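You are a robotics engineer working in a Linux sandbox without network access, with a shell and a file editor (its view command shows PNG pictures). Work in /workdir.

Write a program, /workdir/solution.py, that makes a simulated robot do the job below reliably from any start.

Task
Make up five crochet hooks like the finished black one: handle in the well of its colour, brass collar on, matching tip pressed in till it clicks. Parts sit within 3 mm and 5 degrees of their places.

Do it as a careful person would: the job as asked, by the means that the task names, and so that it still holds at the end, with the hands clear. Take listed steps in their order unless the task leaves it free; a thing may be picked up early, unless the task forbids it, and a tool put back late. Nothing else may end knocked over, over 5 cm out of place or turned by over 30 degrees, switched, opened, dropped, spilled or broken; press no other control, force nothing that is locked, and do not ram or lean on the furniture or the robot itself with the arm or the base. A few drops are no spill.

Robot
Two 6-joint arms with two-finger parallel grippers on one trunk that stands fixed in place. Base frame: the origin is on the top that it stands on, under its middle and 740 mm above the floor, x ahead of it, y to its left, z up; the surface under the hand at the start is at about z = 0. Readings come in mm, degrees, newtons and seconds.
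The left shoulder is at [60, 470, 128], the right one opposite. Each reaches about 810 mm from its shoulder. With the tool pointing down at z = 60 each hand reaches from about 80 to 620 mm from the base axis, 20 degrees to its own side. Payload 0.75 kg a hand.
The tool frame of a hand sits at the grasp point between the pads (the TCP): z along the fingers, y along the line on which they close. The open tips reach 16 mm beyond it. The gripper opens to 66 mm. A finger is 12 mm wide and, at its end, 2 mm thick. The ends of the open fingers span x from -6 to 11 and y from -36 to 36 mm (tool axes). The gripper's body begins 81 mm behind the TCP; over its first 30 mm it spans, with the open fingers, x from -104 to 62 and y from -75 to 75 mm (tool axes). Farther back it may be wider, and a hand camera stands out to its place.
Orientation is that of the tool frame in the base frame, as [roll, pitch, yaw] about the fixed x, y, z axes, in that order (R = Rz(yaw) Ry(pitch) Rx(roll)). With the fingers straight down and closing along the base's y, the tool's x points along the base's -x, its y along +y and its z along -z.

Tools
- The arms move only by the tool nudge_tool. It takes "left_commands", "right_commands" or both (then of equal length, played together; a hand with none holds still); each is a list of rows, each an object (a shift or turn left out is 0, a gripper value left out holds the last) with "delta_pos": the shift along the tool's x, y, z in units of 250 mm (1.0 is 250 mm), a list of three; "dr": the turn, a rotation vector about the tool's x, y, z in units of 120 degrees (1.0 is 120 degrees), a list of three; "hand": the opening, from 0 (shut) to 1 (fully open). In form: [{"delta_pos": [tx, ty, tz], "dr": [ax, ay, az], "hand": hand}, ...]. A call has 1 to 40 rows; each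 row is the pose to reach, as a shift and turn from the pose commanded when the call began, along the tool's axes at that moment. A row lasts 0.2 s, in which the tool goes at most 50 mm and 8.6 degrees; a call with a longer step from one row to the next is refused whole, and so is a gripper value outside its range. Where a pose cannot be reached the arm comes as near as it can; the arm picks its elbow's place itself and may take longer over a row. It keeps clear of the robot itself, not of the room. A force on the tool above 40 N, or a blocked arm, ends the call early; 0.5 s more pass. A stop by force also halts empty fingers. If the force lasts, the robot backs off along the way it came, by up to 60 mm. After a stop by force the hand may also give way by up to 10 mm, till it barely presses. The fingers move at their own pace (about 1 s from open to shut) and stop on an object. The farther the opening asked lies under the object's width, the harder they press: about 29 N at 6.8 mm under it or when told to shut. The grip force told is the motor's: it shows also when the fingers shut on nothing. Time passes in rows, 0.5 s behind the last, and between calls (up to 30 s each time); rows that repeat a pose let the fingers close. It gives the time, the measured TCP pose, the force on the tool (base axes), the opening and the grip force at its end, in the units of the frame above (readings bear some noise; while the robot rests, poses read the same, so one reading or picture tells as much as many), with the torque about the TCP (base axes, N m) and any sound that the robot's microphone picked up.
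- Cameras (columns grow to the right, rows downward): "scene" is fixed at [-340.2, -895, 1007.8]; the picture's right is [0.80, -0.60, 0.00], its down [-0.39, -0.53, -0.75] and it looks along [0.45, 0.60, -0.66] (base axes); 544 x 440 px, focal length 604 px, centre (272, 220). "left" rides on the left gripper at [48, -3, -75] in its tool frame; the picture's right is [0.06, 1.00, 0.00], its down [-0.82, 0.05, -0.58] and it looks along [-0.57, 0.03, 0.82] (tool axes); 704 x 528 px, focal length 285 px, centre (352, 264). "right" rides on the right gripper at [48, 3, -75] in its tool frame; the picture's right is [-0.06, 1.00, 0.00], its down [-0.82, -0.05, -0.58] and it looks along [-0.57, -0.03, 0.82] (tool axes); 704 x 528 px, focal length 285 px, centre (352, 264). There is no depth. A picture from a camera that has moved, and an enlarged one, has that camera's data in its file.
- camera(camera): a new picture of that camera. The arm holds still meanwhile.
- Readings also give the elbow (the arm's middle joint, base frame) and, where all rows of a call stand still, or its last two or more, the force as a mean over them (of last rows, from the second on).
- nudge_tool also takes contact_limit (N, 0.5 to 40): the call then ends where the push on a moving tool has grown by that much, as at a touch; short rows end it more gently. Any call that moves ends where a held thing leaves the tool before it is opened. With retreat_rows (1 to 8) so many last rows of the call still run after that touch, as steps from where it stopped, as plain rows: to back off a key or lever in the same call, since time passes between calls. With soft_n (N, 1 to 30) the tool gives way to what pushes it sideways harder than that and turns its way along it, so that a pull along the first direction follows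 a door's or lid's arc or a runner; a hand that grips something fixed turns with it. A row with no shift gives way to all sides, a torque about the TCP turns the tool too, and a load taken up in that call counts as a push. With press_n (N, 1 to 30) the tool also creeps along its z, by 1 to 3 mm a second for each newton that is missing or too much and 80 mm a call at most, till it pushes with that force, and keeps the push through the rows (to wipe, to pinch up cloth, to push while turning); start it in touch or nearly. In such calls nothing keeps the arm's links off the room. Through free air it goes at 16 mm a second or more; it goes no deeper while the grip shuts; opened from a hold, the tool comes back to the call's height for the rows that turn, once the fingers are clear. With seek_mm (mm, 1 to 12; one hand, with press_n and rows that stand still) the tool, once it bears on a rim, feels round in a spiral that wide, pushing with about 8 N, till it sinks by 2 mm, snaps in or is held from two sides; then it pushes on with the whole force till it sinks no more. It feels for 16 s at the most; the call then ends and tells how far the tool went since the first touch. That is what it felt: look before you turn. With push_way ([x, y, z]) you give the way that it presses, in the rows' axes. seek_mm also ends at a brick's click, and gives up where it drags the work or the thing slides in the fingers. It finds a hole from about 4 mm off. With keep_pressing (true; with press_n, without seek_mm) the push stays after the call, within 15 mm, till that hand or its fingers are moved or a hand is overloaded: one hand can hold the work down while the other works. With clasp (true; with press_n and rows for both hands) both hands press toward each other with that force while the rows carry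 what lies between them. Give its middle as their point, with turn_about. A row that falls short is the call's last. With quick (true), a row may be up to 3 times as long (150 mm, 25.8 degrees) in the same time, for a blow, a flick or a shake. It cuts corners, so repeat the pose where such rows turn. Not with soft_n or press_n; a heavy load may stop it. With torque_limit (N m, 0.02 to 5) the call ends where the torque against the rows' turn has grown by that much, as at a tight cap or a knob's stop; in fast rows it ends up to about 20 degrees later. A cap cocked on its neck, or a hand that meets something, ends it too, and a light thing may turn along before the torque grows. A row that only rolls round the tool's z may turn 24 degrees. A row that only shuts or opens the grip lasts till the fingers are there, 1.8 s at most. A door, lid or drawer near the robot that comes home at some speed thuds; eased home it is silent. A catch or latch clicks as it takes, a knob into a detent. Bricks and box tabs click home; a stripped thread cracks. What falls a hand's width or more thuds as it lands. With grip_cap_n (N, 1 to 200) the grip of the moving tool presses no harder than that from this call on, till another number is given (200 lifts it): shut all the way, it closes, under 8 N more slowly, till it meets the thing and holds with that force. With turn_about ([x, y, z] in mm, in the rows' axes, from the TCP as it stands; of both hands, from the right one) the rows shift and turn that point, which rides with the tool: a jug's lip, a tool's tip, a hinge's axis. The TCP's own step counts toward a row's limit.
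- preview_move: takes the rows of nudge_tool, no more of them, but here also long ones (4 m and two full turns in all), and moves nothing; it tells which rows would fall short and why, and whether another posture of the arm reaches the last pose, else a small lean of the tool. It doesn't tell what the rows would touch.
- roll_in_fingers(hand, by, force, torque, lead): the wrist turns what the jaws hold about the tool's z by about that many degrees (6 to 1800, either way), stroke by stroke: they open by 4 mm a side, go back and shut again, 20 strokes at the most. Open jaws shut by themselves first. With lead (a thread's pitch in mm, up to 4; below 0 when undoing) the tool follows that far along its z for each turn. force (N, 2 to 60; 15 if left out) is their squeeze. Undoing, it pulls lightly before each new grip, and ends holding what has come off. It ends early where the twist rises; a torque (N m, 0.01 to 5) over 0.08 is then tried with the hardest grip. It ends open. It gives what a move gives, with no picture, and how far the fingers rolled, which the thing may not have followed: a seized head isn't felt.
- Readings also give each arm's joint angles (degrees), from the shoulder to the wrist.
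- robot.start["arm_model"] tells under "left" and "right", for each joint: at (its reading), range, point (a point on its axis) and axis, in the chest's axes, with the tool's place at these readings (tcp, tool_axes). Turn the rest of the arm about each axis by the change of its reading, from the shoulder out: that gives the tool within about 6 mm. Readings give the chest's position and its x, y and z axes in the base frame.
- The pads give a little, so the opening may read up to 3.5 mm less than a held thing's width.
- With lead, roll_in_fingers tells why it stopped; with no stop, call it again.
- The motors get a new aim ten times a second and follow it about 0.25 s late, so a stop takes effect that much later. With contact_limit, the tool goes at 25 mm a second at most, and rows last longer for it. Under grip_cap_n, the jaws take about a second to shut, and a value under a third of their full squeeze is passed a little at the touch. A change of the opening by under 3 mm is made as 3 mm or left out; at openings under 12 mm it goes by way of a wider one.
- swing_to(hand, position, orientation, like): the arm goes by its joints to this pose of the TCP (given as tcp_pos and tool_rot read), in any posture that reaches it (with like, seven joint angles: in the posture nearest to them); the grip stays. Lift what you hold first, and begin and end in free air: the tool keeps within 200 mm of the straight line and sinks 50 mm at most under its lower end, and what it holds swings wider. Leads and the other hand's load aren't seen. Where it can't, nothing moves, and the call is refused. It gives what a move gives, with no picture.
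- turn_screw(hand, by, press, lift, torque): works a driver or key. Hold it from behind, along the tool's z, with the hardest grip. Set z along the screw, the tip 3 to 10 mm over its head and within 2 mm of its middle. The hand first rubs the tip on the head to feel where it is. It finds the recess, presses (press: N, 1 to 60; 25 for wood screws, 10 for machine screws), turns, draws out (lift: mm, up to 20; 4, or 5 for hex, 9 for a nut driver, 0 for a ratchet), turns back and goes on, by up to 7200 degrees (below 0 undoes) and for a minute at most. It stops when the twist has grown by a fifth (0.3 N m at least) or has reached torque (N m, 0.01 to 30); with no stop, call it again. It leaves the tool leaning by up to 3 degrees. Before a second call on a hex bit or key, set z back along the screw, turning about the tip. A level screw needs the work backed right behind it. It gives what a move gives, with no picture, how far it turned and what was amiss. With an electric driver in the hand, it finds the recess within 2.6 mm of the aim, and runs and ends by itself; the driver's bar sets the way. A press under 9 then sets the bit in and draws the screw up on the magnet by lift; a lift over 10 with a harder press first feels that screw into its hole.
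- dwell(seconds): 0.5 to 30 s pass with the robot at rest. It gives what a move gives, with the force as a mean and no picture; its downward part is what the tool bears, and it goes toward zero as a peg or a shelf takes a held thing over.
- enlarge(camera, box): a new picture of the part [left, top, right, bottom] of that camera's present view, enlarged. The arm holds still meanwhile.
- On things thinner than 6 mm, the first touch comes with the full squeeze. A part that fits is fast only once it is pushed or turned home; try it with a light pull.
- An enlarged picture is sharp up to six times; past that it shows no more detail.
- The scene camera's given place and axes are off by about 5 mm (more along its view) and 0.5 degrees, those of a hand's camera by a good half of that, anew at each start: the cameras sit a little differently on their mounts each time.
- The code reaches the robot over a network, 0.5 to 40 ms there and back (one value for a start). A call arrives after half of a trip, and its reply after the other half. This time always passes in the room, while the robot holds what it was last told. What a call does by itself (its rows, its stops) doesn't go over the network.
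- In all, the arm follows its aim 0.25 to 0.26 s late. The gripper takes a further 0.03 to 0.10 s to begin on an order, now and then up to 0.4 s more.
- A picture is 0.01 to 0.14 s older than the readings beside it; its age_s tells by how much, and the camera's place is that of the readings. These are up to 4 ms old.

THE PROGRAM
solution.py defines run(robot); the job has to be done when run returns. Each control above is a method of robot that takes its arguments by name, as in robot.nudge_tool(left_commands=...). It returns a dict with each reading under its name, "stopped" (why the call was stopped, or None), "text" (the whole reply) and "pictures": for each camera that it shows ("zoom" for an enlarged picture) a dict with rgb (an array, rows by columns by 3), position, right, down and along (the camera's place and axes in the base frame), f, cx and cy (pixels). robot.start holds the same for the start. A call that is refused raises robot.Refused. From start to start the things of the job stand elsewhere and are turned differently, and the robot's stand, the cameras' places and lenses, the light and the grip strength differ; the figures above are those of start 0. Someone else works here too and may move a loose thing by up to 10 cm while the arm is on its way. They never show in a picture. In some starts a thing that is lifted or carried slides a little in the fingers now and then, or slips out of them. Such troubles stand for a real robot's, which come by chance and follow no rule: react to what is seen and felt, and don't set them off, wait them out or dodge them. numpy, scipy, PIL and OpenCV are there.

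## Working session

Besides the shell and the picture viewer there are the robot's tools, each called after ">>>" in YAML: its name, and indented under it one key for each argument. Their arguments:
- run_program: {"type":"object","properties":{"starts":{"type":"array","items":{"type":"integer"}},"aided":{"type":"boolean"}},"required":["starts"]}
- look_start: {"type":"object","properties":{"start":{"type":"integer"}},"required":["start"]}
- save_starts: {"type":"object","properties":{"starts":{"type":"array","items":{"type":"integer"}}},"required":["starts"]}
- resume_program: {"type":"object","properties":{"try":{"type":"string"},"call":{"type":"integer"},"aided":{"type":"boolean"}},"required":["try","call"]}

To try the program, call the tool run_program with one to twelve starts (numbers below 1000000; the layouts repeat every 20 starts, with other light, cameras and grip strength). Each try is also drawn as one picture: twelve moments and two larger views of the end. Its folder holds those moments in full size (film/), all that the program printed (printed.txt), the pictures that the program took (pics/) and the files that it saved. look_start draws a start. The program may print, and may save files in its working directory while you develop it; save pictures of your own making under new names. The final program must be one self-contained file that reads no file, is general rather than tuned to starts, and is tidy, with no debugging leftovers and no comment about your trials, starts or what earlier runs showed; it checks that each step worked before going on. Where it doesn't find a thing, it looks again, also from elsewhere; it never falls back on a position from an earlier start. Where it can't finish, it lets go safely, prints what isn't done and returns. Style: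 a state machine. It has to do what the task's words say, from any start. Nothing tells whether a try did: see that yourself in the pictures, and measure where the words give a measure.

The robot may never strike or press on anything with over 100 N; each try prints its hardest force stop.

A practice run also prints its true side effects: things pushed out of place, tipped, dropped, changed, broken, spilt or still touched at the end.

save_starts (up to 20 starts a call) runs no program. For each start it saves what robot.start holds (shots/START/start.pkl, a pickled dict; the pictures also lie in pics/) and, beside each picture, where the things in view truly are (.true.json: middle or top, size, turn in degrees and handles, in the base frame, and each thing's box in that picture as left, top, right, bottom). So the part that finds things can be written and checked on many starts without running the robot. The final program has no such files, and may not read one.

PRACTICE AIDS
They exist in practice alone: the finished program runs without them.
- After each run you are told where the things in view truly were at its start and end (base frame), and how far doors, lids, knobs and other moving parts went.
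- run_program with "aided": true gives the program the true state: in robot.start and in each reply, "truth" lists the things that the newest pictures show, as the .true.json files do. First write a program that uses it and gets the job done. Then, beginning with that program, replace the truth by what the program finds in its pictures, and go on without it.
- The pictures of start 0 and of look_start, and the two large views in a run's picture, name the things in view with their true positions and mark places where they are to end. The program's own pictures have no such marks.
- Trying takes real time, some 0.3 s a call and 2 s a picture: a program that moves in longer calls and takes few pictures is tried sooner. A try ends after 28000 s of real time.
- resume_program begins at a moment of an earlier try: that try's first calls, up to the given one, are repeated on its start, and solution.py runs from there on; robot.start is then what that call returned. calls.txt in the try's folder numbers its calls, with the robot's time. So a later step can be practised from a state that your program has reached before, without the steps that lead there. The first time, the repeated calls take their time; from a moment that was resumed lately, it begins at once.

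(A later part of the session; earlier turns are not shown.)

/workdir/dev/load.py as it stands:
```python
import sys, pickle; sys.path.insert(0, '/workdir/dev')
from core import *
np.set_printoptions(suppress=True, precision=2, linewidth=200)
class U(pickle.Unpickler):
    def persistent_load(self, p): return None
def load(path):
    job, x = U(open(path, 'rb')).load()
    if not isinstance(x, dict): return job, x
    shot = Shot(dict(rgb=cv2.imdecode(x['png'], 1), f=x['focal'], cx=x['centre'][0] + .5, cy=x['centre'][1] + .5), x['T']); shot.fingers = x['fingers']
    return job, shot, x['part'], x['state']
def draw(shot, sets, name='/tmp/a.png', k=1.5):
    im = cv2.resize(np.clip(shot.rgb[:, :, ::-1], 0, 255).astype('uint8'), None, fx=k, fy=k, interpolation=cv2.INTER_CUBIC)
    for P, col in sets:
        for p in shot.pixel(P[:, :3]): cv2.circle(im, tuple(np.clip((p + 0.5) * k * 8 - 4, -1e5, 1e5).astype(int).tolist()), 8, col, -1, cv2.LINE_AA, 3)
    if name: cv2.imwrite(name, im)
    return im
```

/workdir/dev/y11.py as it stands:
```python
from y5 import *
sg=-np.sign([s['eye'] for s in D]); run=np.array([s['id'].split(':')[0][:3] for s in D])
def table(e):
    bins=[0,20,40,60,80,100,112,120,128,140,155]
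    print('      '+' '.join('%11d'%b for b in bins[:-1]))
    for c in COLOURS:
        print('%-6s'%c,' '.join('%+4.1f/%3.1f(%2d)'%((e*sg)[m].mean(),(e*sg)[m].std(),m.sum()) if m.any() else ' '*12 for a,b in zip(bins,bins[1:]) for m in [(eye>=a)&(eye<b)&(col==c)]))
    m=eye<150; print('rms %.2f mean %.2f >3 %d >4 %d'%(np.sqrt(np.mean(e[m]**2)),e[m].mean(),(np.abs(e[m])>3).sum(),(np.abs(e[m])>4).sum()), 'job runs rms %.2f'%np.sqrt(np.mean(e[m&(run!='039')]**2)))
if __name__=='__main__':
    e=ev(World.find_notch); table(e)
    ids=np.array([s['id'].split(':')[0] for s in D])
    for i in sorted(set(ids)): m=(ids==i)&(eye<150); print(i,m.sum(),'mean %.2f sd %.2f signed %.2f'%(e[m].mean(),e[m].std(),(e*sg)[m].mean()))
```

```bash
cd /workdir && sed -n 420,610p src/60_job.py; cat src/40_things.py
```

```text
    def pickups(self, part, goal):
        """The moves that only pick up a part that lies badly, to lay it down better."""
        places = () if part.pressings else HOLDS[part.kind]
        for arm, lean, (rank, place) in itertools.product(self.world.arms, ACROSS, enumerate(places)):
            costs = self.strains(arm, part, part.place() @ pose(p=place * UP), lean)
            cost = costs.min() + rank + abs(abs(lean) - 90) / 4
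            if cost < np.inf:
                yield Move(arm, part, pose(p=place * UP) @ grasps(part, lean)[costs.argmin()], goal, cost)

    def plan(self, arm, part, T, goal):
        """The easiest move, if there is any, by which an arm takes a part from pose T to the goal."""
        if max(norm(point[:2] - arm.chain.shoulder[:2]) for point in (T[:3, 3], goal.point())) > 760:
            return []
        if T[2, 2] > 0.8:
            leans = (0, 12, 22, 30, 36) if part.kind == "handle" else (0, 12, 22)
        else:
            leans = (-45, 45, -55, 55) if part.kind == "handle" or not goal.colour else ()
        ends = [np.eye(4), FLIP] if part.kind == "collar" else [np.eye(4)]
        best = []
        for lean in leans:
            if best and 2 * (lean / 22) ** 2 > best[0].cost:
                break
            takes = np.array([self.strains(arm, part, T @ end, lean) for end in ends])
            if takes.min() < np.inf:
                sets = self.strains(arm, part, goal.place(), lean)
                costs = takes + (sets.min() if len(goal.turns(part)) > 1 else sets + NOTCH_VIEWS)
                end, turn = np.unravel_index(costs.argmin(), costs.shape)
                if costs.min() < (best[0].cost if best else np.inf):
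                    best = [Move(arm, part, ends[end] @ grasps(part, lean)[turn], goal, costs.min())]
        return best

    def strains(self, arm, part, T, lean):
        key = arm.side, part.kind, part.width, T.tobytes(), lean
        if key not in self.known_strains:
            self.known_strains[key] = np.array([self.strain(arm, part, T, grasp) for grasp in grasps(part, lean)])
        return self.known_strains[key]

    def strain(self, arm, part, T, grasp, margin=1):
        """How awkward it is to work with a grasp on a part at pose T; infinite if it can't be done."""
        world, tool = self.world, T @ grasp
        if tool[2, 2] > -0.4 or abs(tool[2, 1]) > 0.3:
            return np.inf
        postures = np.array([arm.posture(shifted(tool, height * UP)) for height in (0, 14, 30, 48, 68)])
        if min(arm.chain.slack(q) for q in postures) < (margin - 1) * 4 * DEG:
            return np.inf
        near = [other for other in world.parts() if other is part or norm(other.place()[:2, 3] - T[:2, 3]) < 8]
        gap = world.clearance(arm, postures, part.width + (17 if T[2, 2] > 0.8 else 11), but=near, other_arm=False)
        if gap[0] < 2 * margin - 1.5 or gap[1:].min() < 3 * margin + 1:
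            return np.inf
        elbow, (roll, pitch, turn) = postures[:, 2].min() / DEG, np.abs(postures[0, 3:]) / DEG
        lean = angle_between(grasp[:3, 2], -UP) / DEG
        along_stand = world.stand.covers(T[:3, 3]) * (tool[:3, 1] @ world.stand.place()[:3, 1]) ** 4
        return (max(0, 14 - gap[1:].min()) * 0.6 + (max(0, 60 - elbow) / 14) ** 2 + (roll / 45) ** 2
                + max(0, 35 - pitch) / 8 + (turn / 110) ** 2 + (min(lean, 55) / 22) ** 2
                + 2 * along_stand + 15 * abs(tool[2, 1]))

    # ------------------------------------------------------------ shared moves

    def look_at(self, spot, aside=0.0):
        """Look down on a spot of the table with the nearer hand, from so many mm to the left of it."""
        world = self.world
        arm = world.left if spot[1] > 0 else world.right
        heading = bearing(np.array(spot) - arm.chain.shoulder[:2])
        for back in range(0, 400, 20):
            T = pose(pointing(heading, min(back, 150) / 10 * DEG), [*spot, 260] + spin(2, heading) @ [-back, aside, 0])
            if arm.chain.slack(arm.posture(T)) > 0:
                break
        self.make_room(arm)
        world.travel(arm, T, None if arm.held else arm.FULL_OPENING)
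        return arm, world.look(arm)

    def park(self, arm):
        home = arm.chain.shoulder * [0, 1.1, 0] + [330, 0, 270]
        if norm(arm.place()[:3, 3] - home) > 40:
            self.world.travel(arm, pose(pointing(0), home))

    def make_room(self, arm):
        self.park(self.world.arms[arm is self.world.left])

    def set_downs(self, arm):
        """Tool poses just over clear spots of the table, with their costs, for what the hand holds.

        A part is to lie or stand there so that it can be taken to its goal; at worst it is left as it is held.
        """
        world, part = self.world, arm.held
        goal = next((goal for other, goal in self.tasks(part.kind) if other is part), None)
        for reach, angle, turn in itertools.product((260, 330, 400), range(-60, 61, 15), range(0, 360, 90)):
            spot = arm.chain.shoulder * [1, 1, 0] + reach * spin(2, angle * DEG)[:, 0]
            down = pointing((angle + turn) * DEG)
            axis = down @ part.local[:3, 2]
            for wanted, stays in ((axis * [1, 1, 0], True), (UP, part.kind != "tip"), (axis, False)):
                R = aligning(axis, wanted) @ down
                balls = part.balls(pose(R) @ part.local)
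                T = pose(R, spot + (20 - (balls[:, 2] - balls[:, 3]).min()) * UP)
                q = arm.posture(T)
                if R[2, 2] < -0.5 and arm.chain.slack(q) > 0:
                    room = world.clearance(arm, q[None], 40, part.balls(part.local))[0]
                    there = shifted(T @ part.local, -20 * UP)
                    onward = self.options(part, there, goal) if goal and stays and room > 12 else []
                    ease = min([move.cost for move in onward] + [70 - 10 * stays])
                    yield ease + 5 * max(18 - room, 0) + 0.02 * norm(spot[:2] - [300, -150]), T

    def let_go(self, arm):
        """Lower what a hand holds onto a clear spot of the table until it rests, then open and rise."""
        part = arm.held
        for _, T in sorted(self.set_downs(arm), key=lambda s: s[0])[:4]:
            try:
                self.world.travel(arm, T)
                break
            except Trouble as trouble:
                print(f"laying the {part} down: {trouble}")
        else:
            raise Trouble(f"found no spot to lay the {part} down")
        for _ in range(10):
            height = arm.place()[2, 3]
            if not arm.rise(-4) or height - arm.place()[2, 3] < 1.3:
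                break
        arm.relax()
        arm.grip(part.width + 11)
        arm.held = None
        part.lose()
        arm.rise(80)

    # ------------------------------------------------------------ the part in hand

    @staticmethod
    def holds(arm):
        return arm.opening > 1.5

    def handle_below(self):
        part, goal = self.move.part, self.move.goal
        return self.hooks[goal.colour]["handle"] if goal.colour and part.kind != "handle" else None

    def seat(self):
        """Where the foot of the part in hand is to end."""
        handle, move = self.handle_below(), self.move
        return carry(handle.place(), SEATS[move.part.kind] * UP) if handle else move.goal.point()

    def height(self):
        return self.move.part.place()[2, 3] - self.seat()[2]

    def aside(self):
        return (self.move.part.place()[:3, 3] - self.seat()) * [1, 1, 0]

    def facing(self):
        """How far the part is turned about its axis from the way its goal faces."""
        return bearing(self.move.part.place()[:3, 0] @ self.move.goal.place()[:3, :3])

    def over_seat(self, height):
        """The tool's pose that has the part in hand upright, at a height over its seat.

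        A collar or a tip is lowered by the shoulder alone, so it starts with a lean that this undoes.
        """
        move, axis = self.move, UP
        if move.part.kind != "handle":
            out = (self.seat() - move.arm.chain.shoulder) * [1, 1, 0]
            axis = UP - out * (min(height, move.goal.depth + 2) - 3) / (out @ out)
        R = aligning(UP, axis) @ move.goal.place(move.turn)[:3, :3]
        return pose(R, self.seat() + height * UP) @ inverse(move.part.local)

    def sink(self, step, aside, push):
        """Lower the part by a step, keeping its foot so far aside from the seat. False if it stalls."""
        arm, part, height = self.move.arm, self.move.part, self.height()
        joints = (1, 1, 1, 1, 1, 1) if part.kind == "handle" else (1, 1, 0, 1, 1, 0)
        free = arm.inch(shifted(self.over_seat(height - step), aside), part.local[:3, 3], push, joints)
        if not self.holds(arm) or not free:
            raise Trouble(f"the hand with the {part} was stopped")
        return height - self.height() > 0.3 * step

    def measure_held(self):
        """Measure how the part sits in the fingers. Returns the enlarged shot."""
        world, arm, part = self.world, self.move.arm, self.move.part
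        if not self.holds(arm):
            raise Trouble(f"lost the {part}")
        foot, top = part.ends()
        close = world.zoom(arm, world.look(arm), [foot + 30 * unit(foot - top), top])
        world.refit_held(close, part, arm.place() @ pose(p=PAD))
        if part.kind == "tip":
            world.find_notch(close, part)
        world.note('held', part, carry(part.local, part.hold * UP), part.local[:3, 2])
        return close


def run(robot):
    Job(robot).run()

# ---------------------------------------------------------------- the things of the job

WELL_DEPTH, BOARD_TOP, STEM = 28.0, 19.0, 11.5
SEATS = {"handle": 0.0, "collar": 90.0, "tip": 90.5}  # a part's foot above the handle's foot
SHANKS = dict(zip(COLOURS, (6, 7, 8, 9, 10)), black=12)
SLOPE, LIP = (60.2, 15.0), (66.25, 3.3)  # the faces of a tip's notch: height at the axis, drop to the front
AROUND = np.linspace(0.3, 1.737, 16)  # angles from the front of a notch to its floor
HALF_RIM = np.array([(angle + 0.035, level - drop * np.cos(angle), 1, drop * np.sin(angle))
                     for (level, drop), angles in ((SLOPE, AROUND), (LIP, AROUND[1:-1:2])) for angle in angles]
                    + [(AROUND[-1] + 0.035, height, 0, 1) for height in (63.5, 64.3, 65.1, 65.9)])
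NOTCH = np.r_[HALF_RIM, HALF_RIM * [-1, 1, -1, 1]]  # rows of angle and height, and of the rim's direction in these


class Fixture:
    """A block that stands on the table and carries parts."""

    def __init__(self, name, size, belief):
        self.name, self.size, self.belief = name, np.array(size, float), belief
        self.slots = belief.add([1.0, 1.0, 0.01])
        self.top, self.found, self.astray, self.relocations = size[2], False, False, 0

    def place(self, mean=None):
        x, y, yaw = (self.belief.mean if mean is None else mean)[self.slots]
        return pose(spin(2, yaw), (x, y, 0))

    def covers(self, points):
        return (np.abs(carry(inverse(self.place()), points))[..., :2] < self.size[:2] / 2).all(-1)

    def sides(self):
        for axis, sign in itertools.product((0, 1), (-1, 1)):
            out, along = sign * np.eye(3)[axis], np.eye(3)[1 - axis] * self.size / 2
            yield out * self.size / 2 - along, out * self.size / 2 + along, out, int(norm(along) / 6)

    def edges(self, T, eye):
        eye, lift, edges = carry(inverse(T), eye), self.top * UP, []
        for a, b, out, count in self.sides():
            facing = (eye - a) @ out > 0
            edges.append(line_edge(a + lift * (not facing), b + lift * (not facing), out, count, "grey"))
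        return carry_edges(T, np.vstack(edges))


class Stand(Fixture):
    """The wooden stand: six wells in a row, each with a dot of its colour beside it."""

    def __init__(self, belief):
        super().__init__("stand", (300, 80, 39), belief)
        self.wells = {c: np.array([48.0 * k - 120, 11.9, self.top]) for k, c in enumerate(SHANKS)}
        self.dots = {c: well - [0, 35.2, 0] for c, well in self.wells.items()}
        self.model = np.vstack(
            [ring_edge(dot, 9.8, 14, colour) for colour, dot in self.dots.items()]
            + [ring_edge(self.wells[colour], 9.4, 10, "black") for colour in COLOURS]
            + [line_edge(a + self.top * UP, b + self.top * UP, out, count // 2 + 2, "light")
               for a, b, out, count in self.sides()])

    def edges(self, T, eye):
        return carry_edges(T, self.model)


class Part:
    """A turned part. Its frame has the origin at the foot, z along the axis and x out of a tip's notch."""

    def __init__(self, kind, colour):
        self.kind, self.colour = kind, colour
        self.holder = self.local = self.last = None
        self.fitted, self.facing_known, self.heard = False, kind != "tip", []
        self.setbacks = self.pressings = self.searches = 0
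        self.tint = 0.12 if kind == "collar" else 0.22  # the least strength of its colour in a picture
        if kind == "handle":
            self.hold, self.width = 78.0, 18.0
            knots = [(0, 7.5), (1.5, 9), (89.5, 9), (90, 8.5), (90, 6), (101.2, 6), (102, 5.2)]
        elif kind == "collar":
            self.hold, self.width = 8.0, 18.0
            knots = [(0, 8.15), (0.8, 8.93), (11.2, 8.93), (12, 8.15)]
        else:
            self.hold, self.width = 29.0, SHANKS[colour]
            r = self.width / 2
            knots = [(0, 2), (1.5, 3), (STEM, 3), (STEM, 7.5), (14.5, 7.5), (16.5, r), (68, r), (73, 0.8 * r),
                     (77, 0.28 * r)]
        self.length = knots[-1][0]
        self.profile = np.array([(0, 0), *knots, (self.length, 0)], float)  # rows of height and radius
        self.normals = unit(np.diff(self.profile, axis=0) * [1, -1])  # outward and upward, per face
        self.cones = np.hstack([self.profile[:-1], self.profile[1:]])[self.normals[:, 0] > 0]
        corners = zip(self.profile[1:], self.normals, self.normals[1:])
        self.rings = np.vstack([ring_edge(z * UP, r, 2 * int(4 + 1.2 * r), colour, unit(below + above))
                                for (z, r), below, above in corners if above[1] > below[1]])

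    def __str__(self):
        return f"{self.colour} {self.kind}"

    def place(self):
        return self.local if self.holder is None else self.holder.place() @ self.local

    def put(self, T, holder):
        self.holder = holder
        self.local = T if holder is None else inverse(holder.place()) @ T

    def lose(self):
        self.last, self.holder, self.local = self.middle(), None, None
        self.facing_known, self.heard, self.pressings, self.searches = self.kind != "tip", [], 0, 0

    def snapped(self):
        return self.kind == "tip" and any("snap" in sound or "click" in sound for sound in self.heard)

    def ends(self):
        return carry(self.place(), [0 * UP, self.length * UP])

    def middle(self):
        return self.ends().mean(0)

    def upright(self):
        return self.place()[2, 2] > 0.8

    def on_side(self, slope=0.0):
        """The pose in which the part lies along x with its middle over the origin, or leans on its end there."""
        droop = (7.5 - self.width / 2) / 53.5 if self.kind == "tip" else 0.0
        R = spin(1, np.pi / 2 + droop - slope)
        lowest = (self.profile @ [R[2, 2], -R[0, 2]]).min()
        return pose(R, [-R[0, 2] * self.length * (1 - np.sign(slope)) / 2, 0, -lowest])

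    def gap(self, T, eye, points, beyond=1.0):
        """How far the lines of sight to the points pass outside the part."""
        eye, rays = carry(inverse(T), eye), (points - eye) @ T[:3, :3]
        low, r_low, high, r_high = self.cones.T[:, :, None]
        slope = (r_high - r_low) / (high - low)
        level = np.maximum((rays[:, :2] ** 2).sum(1), 1e-9)
        nearest = -(rays[:, :2] @ eye[:2]) / level
        rise = slope * rays[:, 2]
        nearest = nearest + norm(eye[:2] + nearest[:, None] * rays[:, :2]) * rise / np.sqrt(
            level * np.maximum(level - rise ** 2, 1e-9))
        ends = (np.array([low, high]) - eye[2]) / (rays[:, 2] + 1e-9)
        first, last = np.maximum(ends.min(0), 0), np.minimum(ends.max(0), beyond)
        at = eye + np.clip(nearest, first, last)[..., None] * rays
        gap = np.where(first <= last, norm(at[..., :2]) - r_low - slope * (at[..., 2] - low), np.inf).min(0)
        in_bore = (norm((eye + rays)[:, :2]) < 4.5) & (np.abs(eye[2] + rays[:, 2] - 11) < 2)
        return np.where(in_bore & (self.kind == "collar"), np.inf, gap)

    def edges(self, T, eye):
        """The outline as seen from the eye, and the mouth of the bore."""
        view, edges = carry(inverse(T), eye), [self.rings]
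        for low, r_low, high, r_high in self.cones:
            slope = (r_high - r_low) / (high - low)
            cosine = (r_low + slope * (view[2] - low)) / max(norm(view[:2]), 1e-6)
            for side in (-1, 1) if abs(cosine) < 0.9 and high - low > 2.5 else ():
                out = spin(2, bearing(view) + side * np.arccos(cosine))[:, 0]
                edges.append(line_edge(r_low * out + low * UP, r_high * out + high * UP, out - slope * UP,
                                       int((high - low) / 7) + 2, self.colour))
        edges = np.vstack(edges)
        edges = edges[self.gap(np.eye(4), view, edges[:, :3] + 0.03 * edges[:, 6:9], np.inf) > 0]
        from_above = view[2] > self.length + 0.6 * norm(view[:2])
        if self.kind == "tip":
            edges = edges[(edges[:, 2] < 46) | (edges[:, 2] > 67)]  # the hook's notch lies between
        elif self.kind == "handle" and from_above:
            edges = np.vstack([edges, ring_edge(101 * UP, 3.1, 12, "black")])
        elif from_above and norm(view) < 135:
            rim, mouth, bottom = (ring_edge(z * UP, r, 18, "any") for z, r in ((12, 8.15), (11.2, 6.4), (0.8, 6.4)))
            through = bottom[:, :2] + (view[:2] - bottom[:, :2]) * 10.4 / (view[2] - 0.8)
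            edges = np.vstack([edges, rim, mouth, bottom[norm(through) < 5.8]])
        elif from_above:
            mouth = ring_edge(11.2 * UP, 6.4, 20, self.colour, (-1, 0))
            edges = np.vstack([edges, mouth[mouth[:, :2] @ unit(view[:2]) > 0]])
        return carry_edges(T, edges)

    def notch(self, view, turns):
        """The rim of a tip's notch, for each turn: its points, its direction, and how well it shows from the view."""
        radius = self.width / 2
        angle, height, around, up = NOTCH.T[..., None, None]
        out, tangent = np.moveaxis(spin(2, angle[..., 0] + turns)[..., :2], -1, 0)
        front = out @ unit(view * [1, 1, 0])
        slope_shows = 20 * unit(spin(2, turns) @ [SLOPE[1], 0, radius]) @ unit(view - SLOPE[0] * UP)
        far_rim = np.clip(slope_shows, 0, 1) * (height[..., 0] < 56.3) * np.clip(-4 * front - 1, 0, 1)
        return radius * out + height * UP, unit(radius * around * tangent + up * UP), np.clip(4 * front - 1, far_rim, 1)

    def notch_edges(self, T, eye):
        """The edges of a tip around its notch: the rim, and the sides where they are whole."""
        view, radius = carry(inverse(T), eye), self.width / 2
        points, along, shows = (values[:, 0] for values in self.notch(view, np.zeros(1)))
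        edges = [edge_points(points, along, np.cross(along, unit(view - points)), "any")[shows > 0.2]]
        for side in (-1, 1):
            out = spin(2, bearing(view) + side * np.arccos(radius / norm(view[:2])))[:, 0]
            line = line_edge(radius * out + 38 * UP, radius * out + 68 * UP, out, 20, "any")
            low, high = (level - drop * out[0] for level, drop in (SLOPE, LIP))
            edges.append(line[(line[:, 2] < low - 1.2) | (line[:, 2] > high + 1.2) | (out[0] < -0.25)])
        return carry_edges(T, np.vstack(edges))

    def skin(self, T, eye):
        """Points that show the part's colour."""
        if self.kind == "collar" and T[2, 2] > 0.8:
            return carry(T, ring_edge(10 * UP, 8.0, 12, "brass")[:, :3])
        axis = carry(T, np.linspace(0.2, 0.85, 12)[:, None] * self.length * UP)
        return axis + unit(eye - axis) * self.width

    def balls(self, T):
        """Spheres (centre and radius) that stand in for the part."""
        rows = [(z, max(r_low, r_high)) for low, r_low, high, r_high in self.cones if high - low > 2
                for z in np.linspace(low, high, 2 * int((high - low) / 11 + 1) + 1)[1::2]]
        heights, radii = np.array(rows).T
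        return np.c_[carry(T, heights[:, None] * UP), radii]
```

```bash
cd /workdir && cat src/10_geometry.py src/20_arm.py; cat dev/dbg.py dev/only.py dev/weak.py dev/build.sh
```

```text
"""Make up five crochet hooks: handle into its well, collar on, tip pressed home.

The hand cameras measure everything against edge models of the stand, the two boards and the
parts. The same pictures keep a calibration of each arm up to date. Lengths are in mm, angles in
radians unless a name or a comment says degrees.
"""
import itertools

import cv2
import numpy as np
from scipy.spatial import ConvexHull

UP = np.array([0.0, 0.0, 1.0])
DEG = np.pi / 180
TURNS = np.arange(0, 360, 15) * DEG
PLUMB = np.cos(3 * DEG)  # the z of an axis that counts as vertical


class Trouble(Exception):
    """A step did not work out; the state machine decides how to go on."""


# ---------------------------------------------------------------- geometry

def norm(v):
    return np.linalg.norm(v, axis=-1)


def unit(v):
    v = np.asarray(v, float)
    return v / np.maximum(norm(v), 1e-9)[..., None]


def rotation(vector):
    return cv2.Rodrigues(np.array(vector, float))[0]


def rotation_vector(R):
    return cv2.Rodrigues(np.ascontiguousarray(R, float))[0].ravel()


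def spin(axis, angle):
    """Rotation matrices about the x, y or z axis (0, 1, 2), for one angle or many."""
    R = np.zeros(np.shape(angle) + (3, 3))
    i, j = (axis + 1) % 3, (axis + 2) % 3
    R[..., axis, axis] = 1
    R[..., i, i] = R[..., j, j] = np.cos(angle)
    R[..., j, i] = np.sin(angle)
    R[..., i, j] = -np.sin(angle)
    return R


def pose(R=np.eye(3), p=(0, 0, 0)):
    T = np.eye(4)
    T[:3, :3], T[:3, 3] = R, p
    return T


def inverse(T):
    return pose(T[:3, :3].T, -T[:3, :3].T @ T[:3, 3])


def twist(x):
    return pose(rotation(x[3:]), x[:3])


def shifted(T, by):
    return pose(T[:3, :3], T[:3, 3] + by)


def carry(T, points):
    return np.asarray(points, float) @ T[:3, :3].T + T[:3, 3]


def pointing(heading, lean=0.0):
    """The tool's axes with the fingers down, leaning forward along the heading."""
    return spin(2, heading) @ spin(1, np.pi - lean)


def bearing(v):
    return np.arctan2(v[1], v[0])


def angle_between(a, b):
    return np.arccos(np.clip(unit(a) @ unit(b), -1, 1))


def aligning(a, b):
    """The smallest rotation that takes direction a to direction b."""
    return rotation(unit(np.cross(a, b) + [1e-12, 0, 0]) * angle_between(a, b))


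def grid(half_x, half_y, step):
    """Level shifts that cover a rectangle."""
    xs, ys = (np.arange(-int(h / step), int(h / step) + 1) * step for h in (half_x, half_y))
    return np.stack(np.meshgrid(xs, ys, [0.0]), -1).reshape(-1, 3)


# ---------------------------------------------------------------- the arms

class Chain:
    """Kinematics of one arm: waist, shoulder, elbow, forearm roll, wrist pitch, tool roll."""

    LOW = np.array([-165, -70, 20, -150, 12, -168]) * DEG
    HIGH = np.array([165, 76, 155, 150, 120, 168]) * DEG
    STOPS = np.array([[-173, -88, 9, -170, 4, -173], [173, 80, 164, 170, 125, 173]]) * DEG

    def __init__(self, start, side):
        model = start["arm_model"][side]
        points = np.array([model["point"][i] for i in (1, 3, 5)] + [model["tcp"]])
        self.shoulder = points[0] + start["chest position"]
        self.upper, self.fore, self.hand = norm(np.diff(points, axis=0))

    def links(self, q):
        """Forearm axes, tool axes, elbow, wrist and TCP, for one posture or many."""
        waist = spin(2, q[..., 0])
        forearm = waist @ spin(1, q[..., 1] + q[..., 2]) @ spin(2, q[..., 3])
        tool = forearm @ spin(1, q[..., 4]) @ spin(2, q[..., 5])
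        elbow = self.shoulder + self.upper * (waist @ spin(1, q[..., 1]))[..., 2]
        wrist = elbow + self.fore * forearm[..., 2]
        return forearm, tool, elbow, wrist, wrist + self.hand * tool[..., 2]

    def forward(self, q):
        _, tool, _, _, tcp = self.links(q)
        return pose(tool, tcp)

    def solve(self, T):
        d = T[:3, 3] - self.hand * T[:3, 2] - self.shoulder
        cosine = (d @ d - self.upper ** 2 - self.fore ** 2) / (2 * self.upper * self.fore)
        elbow = np.arccos(np.clip(cosine, -1, 1))
        shoulder = np.arctan2(norm(d[:2]), d[2]) - np.arctan2(
            self.fore * np.sin(elbow), self.upper + self.fore * np.cos(elbow))
        R = (spin(2, bearing(d)) @ spin(1, shoulder + elbow)).T @ T[:3, :3]
        return np.array([bearing(d), shoulder, elbow, np.arctan2(R[1, 2], R[0, 2]),
                         np.arccos(np.clip(R[2, 2], -1, 1)), np.arctan2(R[2, 1], -R[2, 0])])

    def slack(self, q):
        """How far the posture is inside the joints' working range."""
        return min((q - self.LOW).min(), (self.HIGH - q).min())

    def jacobian(self, q):
        """The TCP's twist per joint, and each joint's share of the arm's weight."""
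        forearm, tool, elbow, wrist, tcp = self.links(q)
        level = spin(2, q[0])[:, 1]
        axes = np.array([UP, level, level, forearm[:, 2], forearm[:, 1], tool[:, 2]])
        pivots = np.array([self.shoulder, self.shoulder, elbow, wrist, wrist, wrist])
        masses = ((0.8, (self.shoulder + elbow) / 2, 2), (0.7, (elbow + wrist) / 2, 3),
                  (0.8, (wrist + tcp) / 2 - 10 * tool[:, 0], 5))
        load = sum(mass * (np.cross(UP, centre - pivots) * axes).sum(1) * (np.arange(6) < joints)
                   for mass, centre, joints in masses) / 100
        return np.vstack([np.cross(axes, tcp - pivots).T, axes.T]), load


class Friction:
    """Learns how far each joint comes to rest from its command, by the way it last moved."""

    def __init__(self):
        self.value = np.c_[np.array([0, -0.33, 0.26, 0, 0.13, 0]) * DEG, np.ones(6)]
        self.cover = np.tile(np.diag([(0.2 * DEG) ** 2, 0.15 ** 2]), (6, 1, 1))

    @staticmethod
    def terms(load, way):
        half = np.array([0.11, 0.14 * abs(load[1]), 0.31, 0.08, 0.16, 0.12]) * DEG
        return np.stack([np.ones(6), half * (np.array([0, 1.7, 0, 0, 0, 0]) - way)], 1)

    def lag(self, load, way):
        return (self.terms(load, way) * self.value).sum(1)

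    def learn(self, load, way, lag, pushed):
        for j, h in enumerate(self.terms(load, way)):
            if pushed[j]:
                self.cover[j] += np.diag([(0.08 * DEG) ** 2, 0.02 ** 2])
                gain = self.cover[j] @ h / (h @ self.cover[j] @ h + (0.13 * DEG) ** 2)
                self.value[j] += gain * (lag[j] - h @ self.value[j])
                self.value[j, 1] = np.clip(self.value[j, 1], 0.5, 1.8)
                self.cover[j] -= np.outer(gain, h @ self.cover[j])


class Belief:
    """Mean and covariance of the arms' calibration and of the fixtures' places."""

    def __init__(self):
        self.mean, self.cover = np.zeros(0), np.zeros((0, 0))

    def add(self, spread):
        slots = len(self.mean) + np.arange(len(spread))
        self.mean = np.r_[self.mean, np.zeros(len(spread))]
        self.cover = np.pad(self.cover, (0, len(spread)))
        self.loosen(slots, spread)
        return slots

    def loosen(self, slots, spread):
        self.cover[slots, slots] += np.square(spread)

    def fade(self, slots, keep, spread):
        self.mean[slots] *= keep
        self.cover[slots] *= keep
        self.cover[:, slots] *= keep
        self.loosen(slots, np.sqrt(1 - keep ** 2) * spread)


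class Arm:
    """One arm: its readings, where its fingers truly are, and moves that allow for friction."""

    FULL_OPENING = 66.0
    LOCAL_ERROR = np.array([0.9, 0.9, 0.9, 0.005, 0.005, 0.005])
    STIFFNESS = np.array([100, 280, 227, 78, 40, 10]) * 1000.0  # of the joints, N mm per radian
    SCATTER = np.array([0.1, 0.1, 0.15, 0.14, 0.16, 0.2]) * DEG  # of a joint that sticks and slips
    TOLERANCE = np.array([0.5, 0.5, 1.3, 0.8 * DEG, 0.8 * DEG, 2.5 * DEG])

    def __init__(self, robot, side, belief):
        self.robot, self.side, self.belief = robot, side, belief
        self.chain, self.friction = Chain(robot.start, side), Friction()
        self.offsets = belief.add([0.03] * 6)
        self.sags = belief.add([1e-5, 0.002, 0.004, 0.007, 0.004, 1e-5])
        self.tool = belief.add([1.0, 1.0, 1.0, 0.006, 0.006, 0.006])
        self.local = belief.add(self.LOCAL_ERROR)
        self.q = self.held = None
        self.take(robot.start)
        self.aim = self.chain.forward(self.q)
        self.way, self.tension, self.synced = np.zeros(6), np.zeros(6), False
        self.read_mount = inverse(self.aim) @ camera_pose(robot.start["pictures"][side])
        self.mount = self.read_mount

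    def take(self, reply):
        roll, pitch, yaw = np.array(reply[self.side + "_tool_rot"]) * DEG
        self.reply = reply
        self.opening = float(reply[self.side + "_grip_width"])
        self.read(pose(spin(2, yaw) @ spin(1, pitch) @ spin(0, roll), reply[self.side + "_tcp_pos"]))

    def read(self, T):
        q = self.chain.solve(T)
        if self.q is not None:
            way = norm(self.chain.forward(self.q)[:3, 3] - T[:3, 3]) + 150 * norm(q - self.q)
            self.belief.fade(self.local, np.exp(-way / 250), self.LOCAL_ERROR)
        self.q = q

    def bend(self, q, mean):
        return mean[self.offsets] + mean[self.sags] * self.chain.jacobian(q)[1]

    def place(self, mean=None):
        """Where the fingers truly are."""
        mean = self.belief.mean if mean is None else mean
        return (self.chain.forward(self.q + self.bend(self.q, mean))
                @ twist(mean[self.tool] + mean[self.local]))

    def sensitivity(self, mean):
        """The fingers' twist, in base axes, per value of the belief."""
        jacobian, load = self.chain.jacobian(self.q + self.bend(self.q, mean))
        H = np.zeros((6, len(mean)))
        H[:, self.offsets], H[:, self.sags] = jacobian, jacobian * load
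        H[:, self.tool] = H[:, self.local] = np.kron(np.eye(2), self.place(mean)[:3, :3])
        return H

    def posture(self, T):
        """The joint readings at which the fingers truly are at T."""
        mean = self.belief.mean
        q = self.chain.solve(T @ inverse(twist(mean[self.tool] + mean[self.local])))
        return q - self.bend(q - mean[self.offsets], mean)

    def reach(self, T):
        """The posture for T. Where the joints' stops forbid it, the hand leans outward."""
        across = unit(np.cross(T[:3, 3] - self.chain.shoulder, UP))
        for lean in np.arange(0, 45, 1.5) * DEG:
            q = self.posture(pose(rotation(across * lean) @ T[:3, :3], T[:3, 3]))
            allowed = np.clip(q, *self.chain.STOPS)
            if np.abs(allowed - q)[:5].max() < 0.2 * DEG:
                return allowed
        raise Trouble("out of reach")

    def send(self, aims, opening=None, **options):
        """Play tool poses as rows. Returns False if the call ended early."""
        for first in range(0, len(aims), 20):
            rows = []
            for T in aims[first:first + 20]:
                step = inverse(self.aim) @ T
                rows.append({"delta_pos": (step[:3, 3] / 250).tolist(),
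                             "dr": (rotation_vector(step[:3, :3]) / (120 * DEG)).tolist()})
                if opening is not None:
                    rows[-1]["hand"] = opening / self.FULL_OPENING
            self.take(self.robot.nudge_tool(**{self.side + "_commands": rows}, **options))
            self.aim = T
            if self.held:
                self.held.heard += [line for line in self.reply["text"].splitlines() if line.startswith("heard")]
            if self.reply["stopped"] or "out of reach" in self.reply["text"]:
                self.lose_aim()
                return False
        return True

    def lose_aim(self):
        """After a stop the robot commands the measured pose; the next sync makes that exact."""
        self.aim, self.tension, self.synced = self.chain.forward(self.q), np.zeros(6), False

    def sync(self):
        """In free air, command the present aim in absolute terms, so that it is known exactly."""
        if not self.synced:
            R = self.aim[:3, :3]
            angles = np.array([np.arctan2(R[2, 1], R[2, 2]), -np.arcsin(R[2, 0]), np.arctan2(R[1, 0], R[0, 0])])
            try:
                self.take(self.robot.swing_to(hand=self.side, position=self.aim[:3, 3].tolist(),
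                                              orientation=(angles / DEG).tolist(),
                                              like=list(self.reply[self.side + "_joint angles"])))
                self.synced = not self.reply["stopped"]
            except self.robot.Refused:
                pass

    def follow(self, postures, pace=32.0, opening=None, learn=True, tension=0.0):
        """Go through postures (as read), at most `pace` mm a row, taking up the joints' play.

        `tension` is how far the last command lies beyond the last posture, to press on something.
        """
        aims, q, command = [], self.q, self.chain.solve(self.aim)
        for goal in postures:
            pushed = np.abs(goal - q) > 0.03 * DEG
            self.way = np.where(pushed, np.sign(goal - q), self.way)
            for point, speed, extra in ((q, 40.0, self.tension), (goal, pace, tension)):
                load = self.chain.jacobian(point)[1]
                wanted = np.where(pushed, point - self.friction.lag(load, self.way), command - self.tension) + extra
                aims += self.between(command, wanted, speed, point is goal)
                command, self.tension = wanted, extra + np.zeros(6)
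            q = goal
        aims += [self.chain.forward(command)] * (2 + (not aims))
        done = self.send(aims, opening)
        if done and learn:
            self.friction.learn(load, self.way, self.q - command, pushed)
        return done

    def between(self, a, b, pace, eased):
        """Rows from one commanded posture to the next; long stretches start and end gently."""
        _, tool, _, _, tcp = self.chain.links(np.linspace(a, b, 9))
        turns = [norm(rotation_vector(R.T @ S)) for R, S in zip(tool, tool[1:])]
        rows = 8 * max(norm(np.diff(tcp, axis=0)).max() / pace, max(turns) / (7 * DEG))
        if rows < 0.005:
            return []
        speeds = np.ones(int(np.ceil(rows)))
        if eased and rows > 1.5:
            speeds = np.r_[0.3, 0.6, speeds[1:], 0.6, 0.3]
        return [self.chain.forward(a + (b - a) * s) for s in np.cumsum(speeds) / speeds.sum()]

    def slide(self, T, pace=10.0, **options):
        """Move the fingers to T along a straight line."""
        here = self.place()
        turn = rotation_vector(T[:3, :3] @ here[:3, :3].T)
        shift = T[:3, 3] - here[:3, 3]
        count = int(norm(shift) / 15) + 1
        return self.follow([self.reach(pose(rotation(turn * s) @ here[:3, :3], here[:3, 3] + shift * s))
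                            for s in np.arange(1, count + 1) / count], pace, **options)

    def rise(self, by):
        return self.slide(shifted(self.place(), by * UP), learn=False)

    def levers(self, point):
        """The twist per joint of a point that is given in the tool frame."""
        jacobian = self.chain.jacobian(self.q + self.bend(self.q, self.belief.mean))[0]
        jacobian[:3] += np.cross(jacobian[3:].T, self.place()[:3, :3] @ point).T
        return jacobian

    def firmness(self):
        """Newtons per mm with which the hand presses down on what stops it."""
        return self.STIFFNESS[1] / self.levers(np.zeros(3))[2, 1] ** 2

    def inch(self, T, point, push=None, joints=(1, 1, 1, 1, 1, 1)):
        """One fine move that brings a point of the tool toward its place in T.

        Every joint that moves adds its scatter, the more if it turns back, so few are used.
        With `push` it is a step down onto something, pressing by so many N more than the step does.
        """
        here, levers, sinking = self.place(), self.levers(point), push is not None
        error = np.r_[carry(T, point) - carry(here, point), rotation_vector(T[:3, :3] @ here[:3, :3].T)]
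        sizes = norm((levers / self.TOLERANCE[:, None]).T)
        tolerance = self.TOLERANCE * [1, 1, 0.3 if sinking else 1, 1, 1, 1]
        A, b = levers / tolerance[:, None], error / tolerance

        def option(used):
            B = A * used
            change = np.linalg.solve(B.T @ B + np.diag((0.05 * sizes) ** 2), B.T @ b)
            scatter = self.SCATTER * np.where(change * self.way > 0, 1, [1.2, 3, 1.5, 1.2, 1.2, 1])
            risk = sizes * np.hypot(scatter * used, 0.05 * change)
            return norm(A @ change - b) ** 2 + risk @ risk, change

        options = [option(np.array(used)) for used in itertools.product(*(range(1 + j) for j in joints))][1:]
        tension = 0.0
        if sinking:
            options = [(cost, change) for cost, change in options if change[1] > 0.04 * DEG] or options
            tension = -np.maximum(push - np.array([4, 0, 4, 4, 4, 4]), 0) * levers[2] / self.STIFFNESS
        change = min(options, key=lambda o: o[0])[1]
        return self.follow([np.clip(self.q + change, *self.chain.STOPS)], 6.0, learn=not sinking, tension=tension)

    def settle(self, T, point, within, rounds=4):
        """Come down to T, and correct until a point of the tool is within so many mm sideways."""
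        for _ in range(rounds):
            error = carry(self.place(), point) - carry(T, point)
            if norm(error[:2]) < within and -4 < error[2] < within + 0.8:
                return
            far = norm(error) > 14 or norm(rotation_vector(T[:3, :3].T @ self.place()[:3, :3])) > 8 * DEG
            if not (self.slide(shifted(T, UP)) if far else self.inch(T, point)):
                raise Trouble("the arm was stopped")

    def relax(self):
        """Take all force out of the joints, so that the hand stays put when it lets go."""
        self.way, self.tension = np.zeros(6), np.zeros(6)
        command = self.q - self.friction.lag(self.chain.jacobian(self.q)[1], self.way)
        self.send(self.between(self.chain.solve(self.aim), command, 20.0, False) + [self.chain.forward(command)])

    def grip(self, opening):
        self.send([self.aim] * 4, opening)

    def balls(self, q, opening, held=None):
        """Spheres (centres per posture, radii) around the hand, what it holds, and the arm."""
        hand = [(0, y, -95, 22) for y in (-58, -35, -12, 12, 35, 58)]
        hand += [(44, 0, -90, 21), (-48, 0, -115, 25), (-90, 0, -118, 29), (0, 0, -135, 40),
                 (0, 0, -180, 40)]
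        for x, out, z, radius in ((3, 1.5, 11, 5), (2, 3.5, 1, 8), (1, 7, -14, 12), (-9, 13, -36, 13),
                                  (6, 13, -36, 13), (-14, 15, -57, 15), (14, 15, -57, 15)):
            hand += [(x, side * (opening / 2 + out), z, radius) for side in (-1, 1)]
        hand = np.array(hand + ([] if held is None else list(held)), float)
        _, tool, elbow, wrist, tcp = self.chain.links(q + self.bend(q[0], self.belief.mean))
        along = np.linspace(0, 1, 6)[:, None]
        centres = [tcp[:, None] + hand[:, :3] @ tool.transpose(0, 2, 1),
                   elbow[:, None] + along * (wrist - elbow)[:, None],
                   self.chain.shoulder + along * (elbow - self.chain.shoulder)[:, None]]
        return np.concatenate(centres, 1), np.r_[hand[:, 3], [42] * 6, [55] * 6]



# ---- dev hooks
import pickle, time, os
np.set_printoptions(suppress=True, precision=2, linewidth=200)
_LOG = open('log.txt', 'w')
_N = [0]
_LAST = {'shot': None, 'im': None, 'name': None}
def L(*a):
    print(*[round(float(x), 2) if isinstance(x, (float, np.floating)) else x for x in a], file=_LOG, flush=True)
def _flush():
    if _LAST.pop('dirty', None): cv2.imwrite(_LAST['name'], _LAST['im'])
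def _canvas(shot):
    if _LAST['shot'] is not shot:
        _flush()
        _N[0] += 1
        _LAST.update(shot=shot, name='v%04d.jpg' % shot.call, im=cv2.resize(np.clip(shot.rgb[:, :, ::-1], 0, 255).astype('uint8'), None, fx=1.5, fy=1.5, interpolation=cv2.INTER_CUBIC))
    return _LAST['im']
def _dots(shot, P, col):
    im = _canvas(shot)
    for p in shot.pixel(P): cv2.circle(im, tuple(np.clip((p + 0.5) * 1.5 * 8 - 4, -1e5, 1e5).astype(int).tolist()), 8, col, -1, cv2.LINE_AA, 3)
def _note(self, kind, *a):
    if kind == 'fit':
        shot, part, edges, offset, good, change = a
        _dots(shot, edges[good, :3], (0, 255, 0)); _dots(shot, edges[~good, :3], (0, 0, 255))
        _LAST['dirty'] = True
        L('   fit', _LAST['name'], part, 'share', good.mean(), len(good), 'bias', np.median(offset), change[:3], change[3:] / DEG)
    else:
        L('  ', kind, *a)
World.note = _note
_send = Arm.send
def _dsend(self, aims, opening=None, **o):
    r = _send(self, aims, opening, **o); rep = self.reply
    L('    mv', self.side[0], 't', rep['time'], 'n', len(aims), 'at', self.place()[:3, 3], 'lag', (self.q - self.chain.solve(self.aim)) / DEG, 'F', np.array(rep[self.side + '_wrist_force']), 'w', self.opening, rep[self.side + '_grasp_force'], o or '', rep['stopped'] or '', [l for l in rep['text'].split('\n') if 'sound' in l or 'click' in l or 'heard' in l] or '')
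    if o or not r: L('    TEXT', rep['text'][:400].replace('\n', ' | '), [k for k in rep if not k.startswith(('left_', 'right_', 'chest'))])
    return r
Arm.send = _dsend
import sys, types
_core = sys.modules['core'] = types.ModuleType('core')
for _k, _c in list(globals().items()):
    if isinstance(_c, type) and _c.__module__ == __name__: _c.__module__ = 'core'; setattr(_core, _k, _c)
class _P(pickle.Pickler):
    def persistent_id(self, o): return 'robot' if o is _JOB[0].robot else None
_JOB = []; _CALLS = [0]; _ONLY = None
def _dump(name, extra=None):
    job = _JOB[0]; saved = [a.reply for a in job.world.arms]
    for a in job.world.arms: a.reply = {k: v for k, v in a.reply.items() if k != 'pictures'}
    def plain(o):
        return o
    with open(name, 'wb') as f: _P(f).dump((job, extra))
    for a, r in zip(job.world.arms, saved): a.reply = r
class _Counted:
    def __init__(self, robot): self._r = robot; self.start = robot.start; self.Refused = robot.Refused
    def __getattr__(self, name):
        f = getattr(self._r, name)
        def call(*a, **k):
            _CALLS[0] += 1; r = f(*a, **k)
            if r.get('truth'): _TRUTH.append((_CALLS[0], r['truth']))
            if r.get('pictures'):
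                _LAST['pic'] = _CALLS[0]; _LAST['arg'] = k
                _LAST['raw'] = {kk: v for kk, v in list(r['pictures'].values())[0].items() if kk != 'rgb'}
            return r
        return call
_TRUTH = []
_shot_init = Shot.__init__
def _dshot(self, picture, *a, **k):
    _shot_init(self, picture, *a, **k); self.call = _CALLS[0]
Shot.__init__ = _dshot
_fit = World.fit
def _dfit(self, shot, part, T, *a, **k):
    if _LAST.get('dumped') is not shot:
        _LAST['dumped'] = shot
        _dump('s%04d.pkl' % shot.call, dict(T=shot.T, focal=shot.focal, centre=shot.centre, fingers=shot.fingers, png=cv2.imencode('.png', shot.rgb.astype('uint8'))[1], part=part, state=_LAST.get('state')))
    return _fit(self, shot, part, T, *a, **k)
World.fit = _dfit
_look = World.look
def _dlook(self, arm):
    shot = _look(self, arm); _LAST['dumped'] = shot
    _dump('s%04d.pkl' % shot.call, dict(T=shot.T, focal=shot.focal, centre=shot.centre, fingers=shot.fingers, png=cv2.imencode('.png', shot.rgb.astype('uint8'))[1], part=None, state=_LAST.get('state')))
    return shot
World.look = _dlook
_note0 = World.note
def _note1(self, kind, *a):
    if kind == 'STATE':
        _LAST['state'] = a[0]; a = a + ('call', _CALLS[0])
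        if a[0] in ('choose', 'carry', 'insert', 'recover'): _dump('j%04d.pkl' % _CALLS[0], a[0])
    _note0(self, kind, *a)
World.note = _note1
def _run(robot):
    job = Job(_Counted(robot)); _JOB.append(job)
    if _ONLY: job.hooks = {c: {} for c in _ONLY}
    job.run()
def run(robot):
    try: _run(robot)
    finally: _flush(); pickle.dump(_TRUTH, open('truth.pkl', 'wb'))
_ONLY = ('red', 'purple')

# ---- dev: the first pressing of each tip is too weak
_sink0 = Job.sink
def _weak(self, step, aside, push):
    if self.move.part.kind == 'tip' and self.move.part.pressings <= 1 and self.height() < 6.5: return False
    return _sink0(self, step, aside, push)
Job.sink = _weak
#!/bin/bash
# usage: build.sh [suffix files...]
cd /workdir; cat src/[0-9]*.py "$@" > solution.py; python3 -c "import ast;ast.parse(open('solution.py').read())"; cat src/[0-9]*.py > dev/core.py
python3 dev/lint.py dev/core.py
```

```bash
cd /workdir && cat dev/y12.py; echo ------; cat dev/y2.py; echo -----; cat dev/y4.py | head -60; ls runs runs/041 | head -30
```

```text
from y11 import *
st=np.array([s.get('state','') for s in D]); m=eye<150; face=(st=='face')
def variant(depths,spread,reaches,soft=False,top=False):
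    def f(self,shot,tip):
        T=tip.place()
        view,turns,lifts=carry(inverse(T),shot.eye),np.arange(-30,30,1.5)*DEG,np.linspace(-1.2,1.2,9)
        shifts=np.array([l*UP+d*unit(view-60*UP) for l in lifts for d in depths])
        pen=np.array([2*l*l+0.05*d*d for l in lifts for d in depths])
        points,along,shows=(v[:,:,None] for v in tip.notch(view,turns))
        crisp=shot.crispness(carry(T,points+shifts),along@T[:3,:3].T)
        score=(shows*(crisp-0.2)).sum(0)-pen
        best,k=np.unravel_index(score.argmax(),score.shape)
        rough=T@pose(spin(2,turns[best]),shifts[k])
        if spread is None: tip.local=tip.local@pose(spin(2,turns[best])); return
        frame=rough@pose(spin(2,bearing(view)-turns[best]),60*UP)@pose()
        model=tip.notch_edges
        if top:
            def model(T,eye):
                e=tip.edges(T,eye); e=e[carry(inverse(T),e[:,:3])[:,2]>60]
                return np.vstack([tip.notch_edges(T,eye),e])
        fine=self.fit(shot,tip,rough,frame,[*spread,1e-4,1e-4,6*DEG],reaches,model)[0]
        tip.local=tip.local@pose(spin(2,bearing(fine[:3,0]@T[:3,:3])))
    return f
def show(name,e):
    g=lambda k:'rms %.2f >2.5:%d >3.5:%d max %.1f'%(np.sqrt(np.mean(e[k]**2)),(np.abs(e[k])>2.5).sum(),(np.abs(e[k])>3.5).sum(),np.abs(e[k]).max())
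    print(name,'| all',g(m),'| job',g(m&(run!='039')),'| face',g(m&face),flush=True)
if __name__=='__main__':
    print(m.sum(),face.sum())
    show('now',ev(World.find_notch))
    for a in (((0,),None,0),((-4,-2,0,2,4),None,0),((0,),(1.5,.2,1.2),(3,2,2)),((-4,-2,0,2,4),(.2,.2,.7),(3,2,2)),((-4,-2,0,2,4),(1.5,.2,1.2),(3,2,2)),((-4,-2,0,2,4),(1.5,.4,1.2),(3,2,2,2)),((-4,-2,0,2,4),(1.5,.4,1.2),(3,2,2,2),False,True)):
        show(str(a),ev(variant(*a)))
------
from load import *
import sys,re,glob,os
w=lambda x:(x+180)%360-180
for d in sorted(sum([glob.glob('/workdir/runs/%s_start*'%r) for r in sys.argv[1:]],[])):
    tr=dict(pickle.load(open(d+'/truth.pkl','rb')))
    log=open(d+'/log.txt').read(); row=[]
    sy=[x['yaw'] for x in tr[1] if x['name']=='hook stand'] or [x['yaw'] for c in tr for x in tr[c] if x['name']=='hook stand']
    for seg in log.split('STATE face')[1:]:
        seg=seg[:seg.index('\n',seg.index('STATE choose'))+1]
        c=int(re.findall(r'fit v(\d+).jpg \w+ tip[^\n]*\n\s+notch',seg)[-1]); b=int(re.search(r'STATE choose.*call (\d+)',seg)[1])
        job=load(d+'/s%04d.pkl'%c)[0]; p=job.move.part
        def yaw(k):
            t=[x['yaw'] for x in tr[k] if x['name']=='hook tip' and norm(np.array(x['centre'][:2])-p.middle()[:2])<15]
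            return w(t[0]-sy[0]) if t else 99
        eye=float(re.findall(r'notch.* (\S+)\n',seg)[-1])
        row.append('%s e%.0f m%s true%+.0f end%+.0f'%(p.colour[0],eye,'/'.join(re.findall(r'facing (\S+)',seg)),yaw(c),yaw(b)))
    print(d[-4:],' | '.join(row))
-----
"""collect notch samples -> /workdir/dev/notch.pkl"""
from load import *
import glob,re
w=lambda x:(x+180)%360-180
out=pickle.load(open('notch0.pkl','rb'))
for d in sorted(glob.glob('/workdir/runs/04[1]_start*')):
    tr=dict(pickle.load(open(d+'/truth.pkl','rb'))); log=open(d+'/log.txt').read(); n=0
    for c in sorted({int(x) for x in re.findall(r'fit v(\d+).jpg \w+ tip[^\n]*\n\s+notch',log)}):
        job,shot,part,st=load(d+'/s%04d.pkl'%c)
        arm=part.holder
        job.world.refit_held(shot,part,arm.place()@pose(p=PAD))
        T=part.place()
        t=[x for x in tr.get(c,[]) if x['name']=='hook tip' and norm(np.array(x['centre'][:2])-part.middle()[:2])<15]
        if not t or T[2,2]<0.99: continue
        T=T@pose(spin(2,w(t[0]['yaw']-bearing(T[:3,0])/DEG)*DEG))
        p=shot.pixel(carry(T,[36*UP,77*UP])); lo=np.maximum(p.min(0)-[70,20],0).astype(int); hi=(p.max(0)+[70,20]).astype(int)
        out.append(dict(id=d[-13:]+':%d'%c,colour=part.colour,state=st,T=T,cam=shot.T,f=shot.focal,centre=shot.centre-lo,rgb=shot.rgb[lo[1]:hi[1],lo[0]:hi[0]].astype('uint8'),eye=bearing(carry(inverse(T),shot.eye))/DEG)); n+=1
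    print(d,n)
pickle.dump(out,open('notch.pkl','wb'))
runs:
037_start3000
037_start3001
037_start3002
037_start3003
037_start3005
038_start3000
040_start4000
040_start4004
040_start4006
040_start4007
040_start4008
040_start4009
040_start4010
040_start4011
040_start4012
040_start4013
040_start4014
040_start4015
041_start4008
041_start4012
041_start4013
041_start4015ls: cannot access 'runs/041': No such file or directory
```

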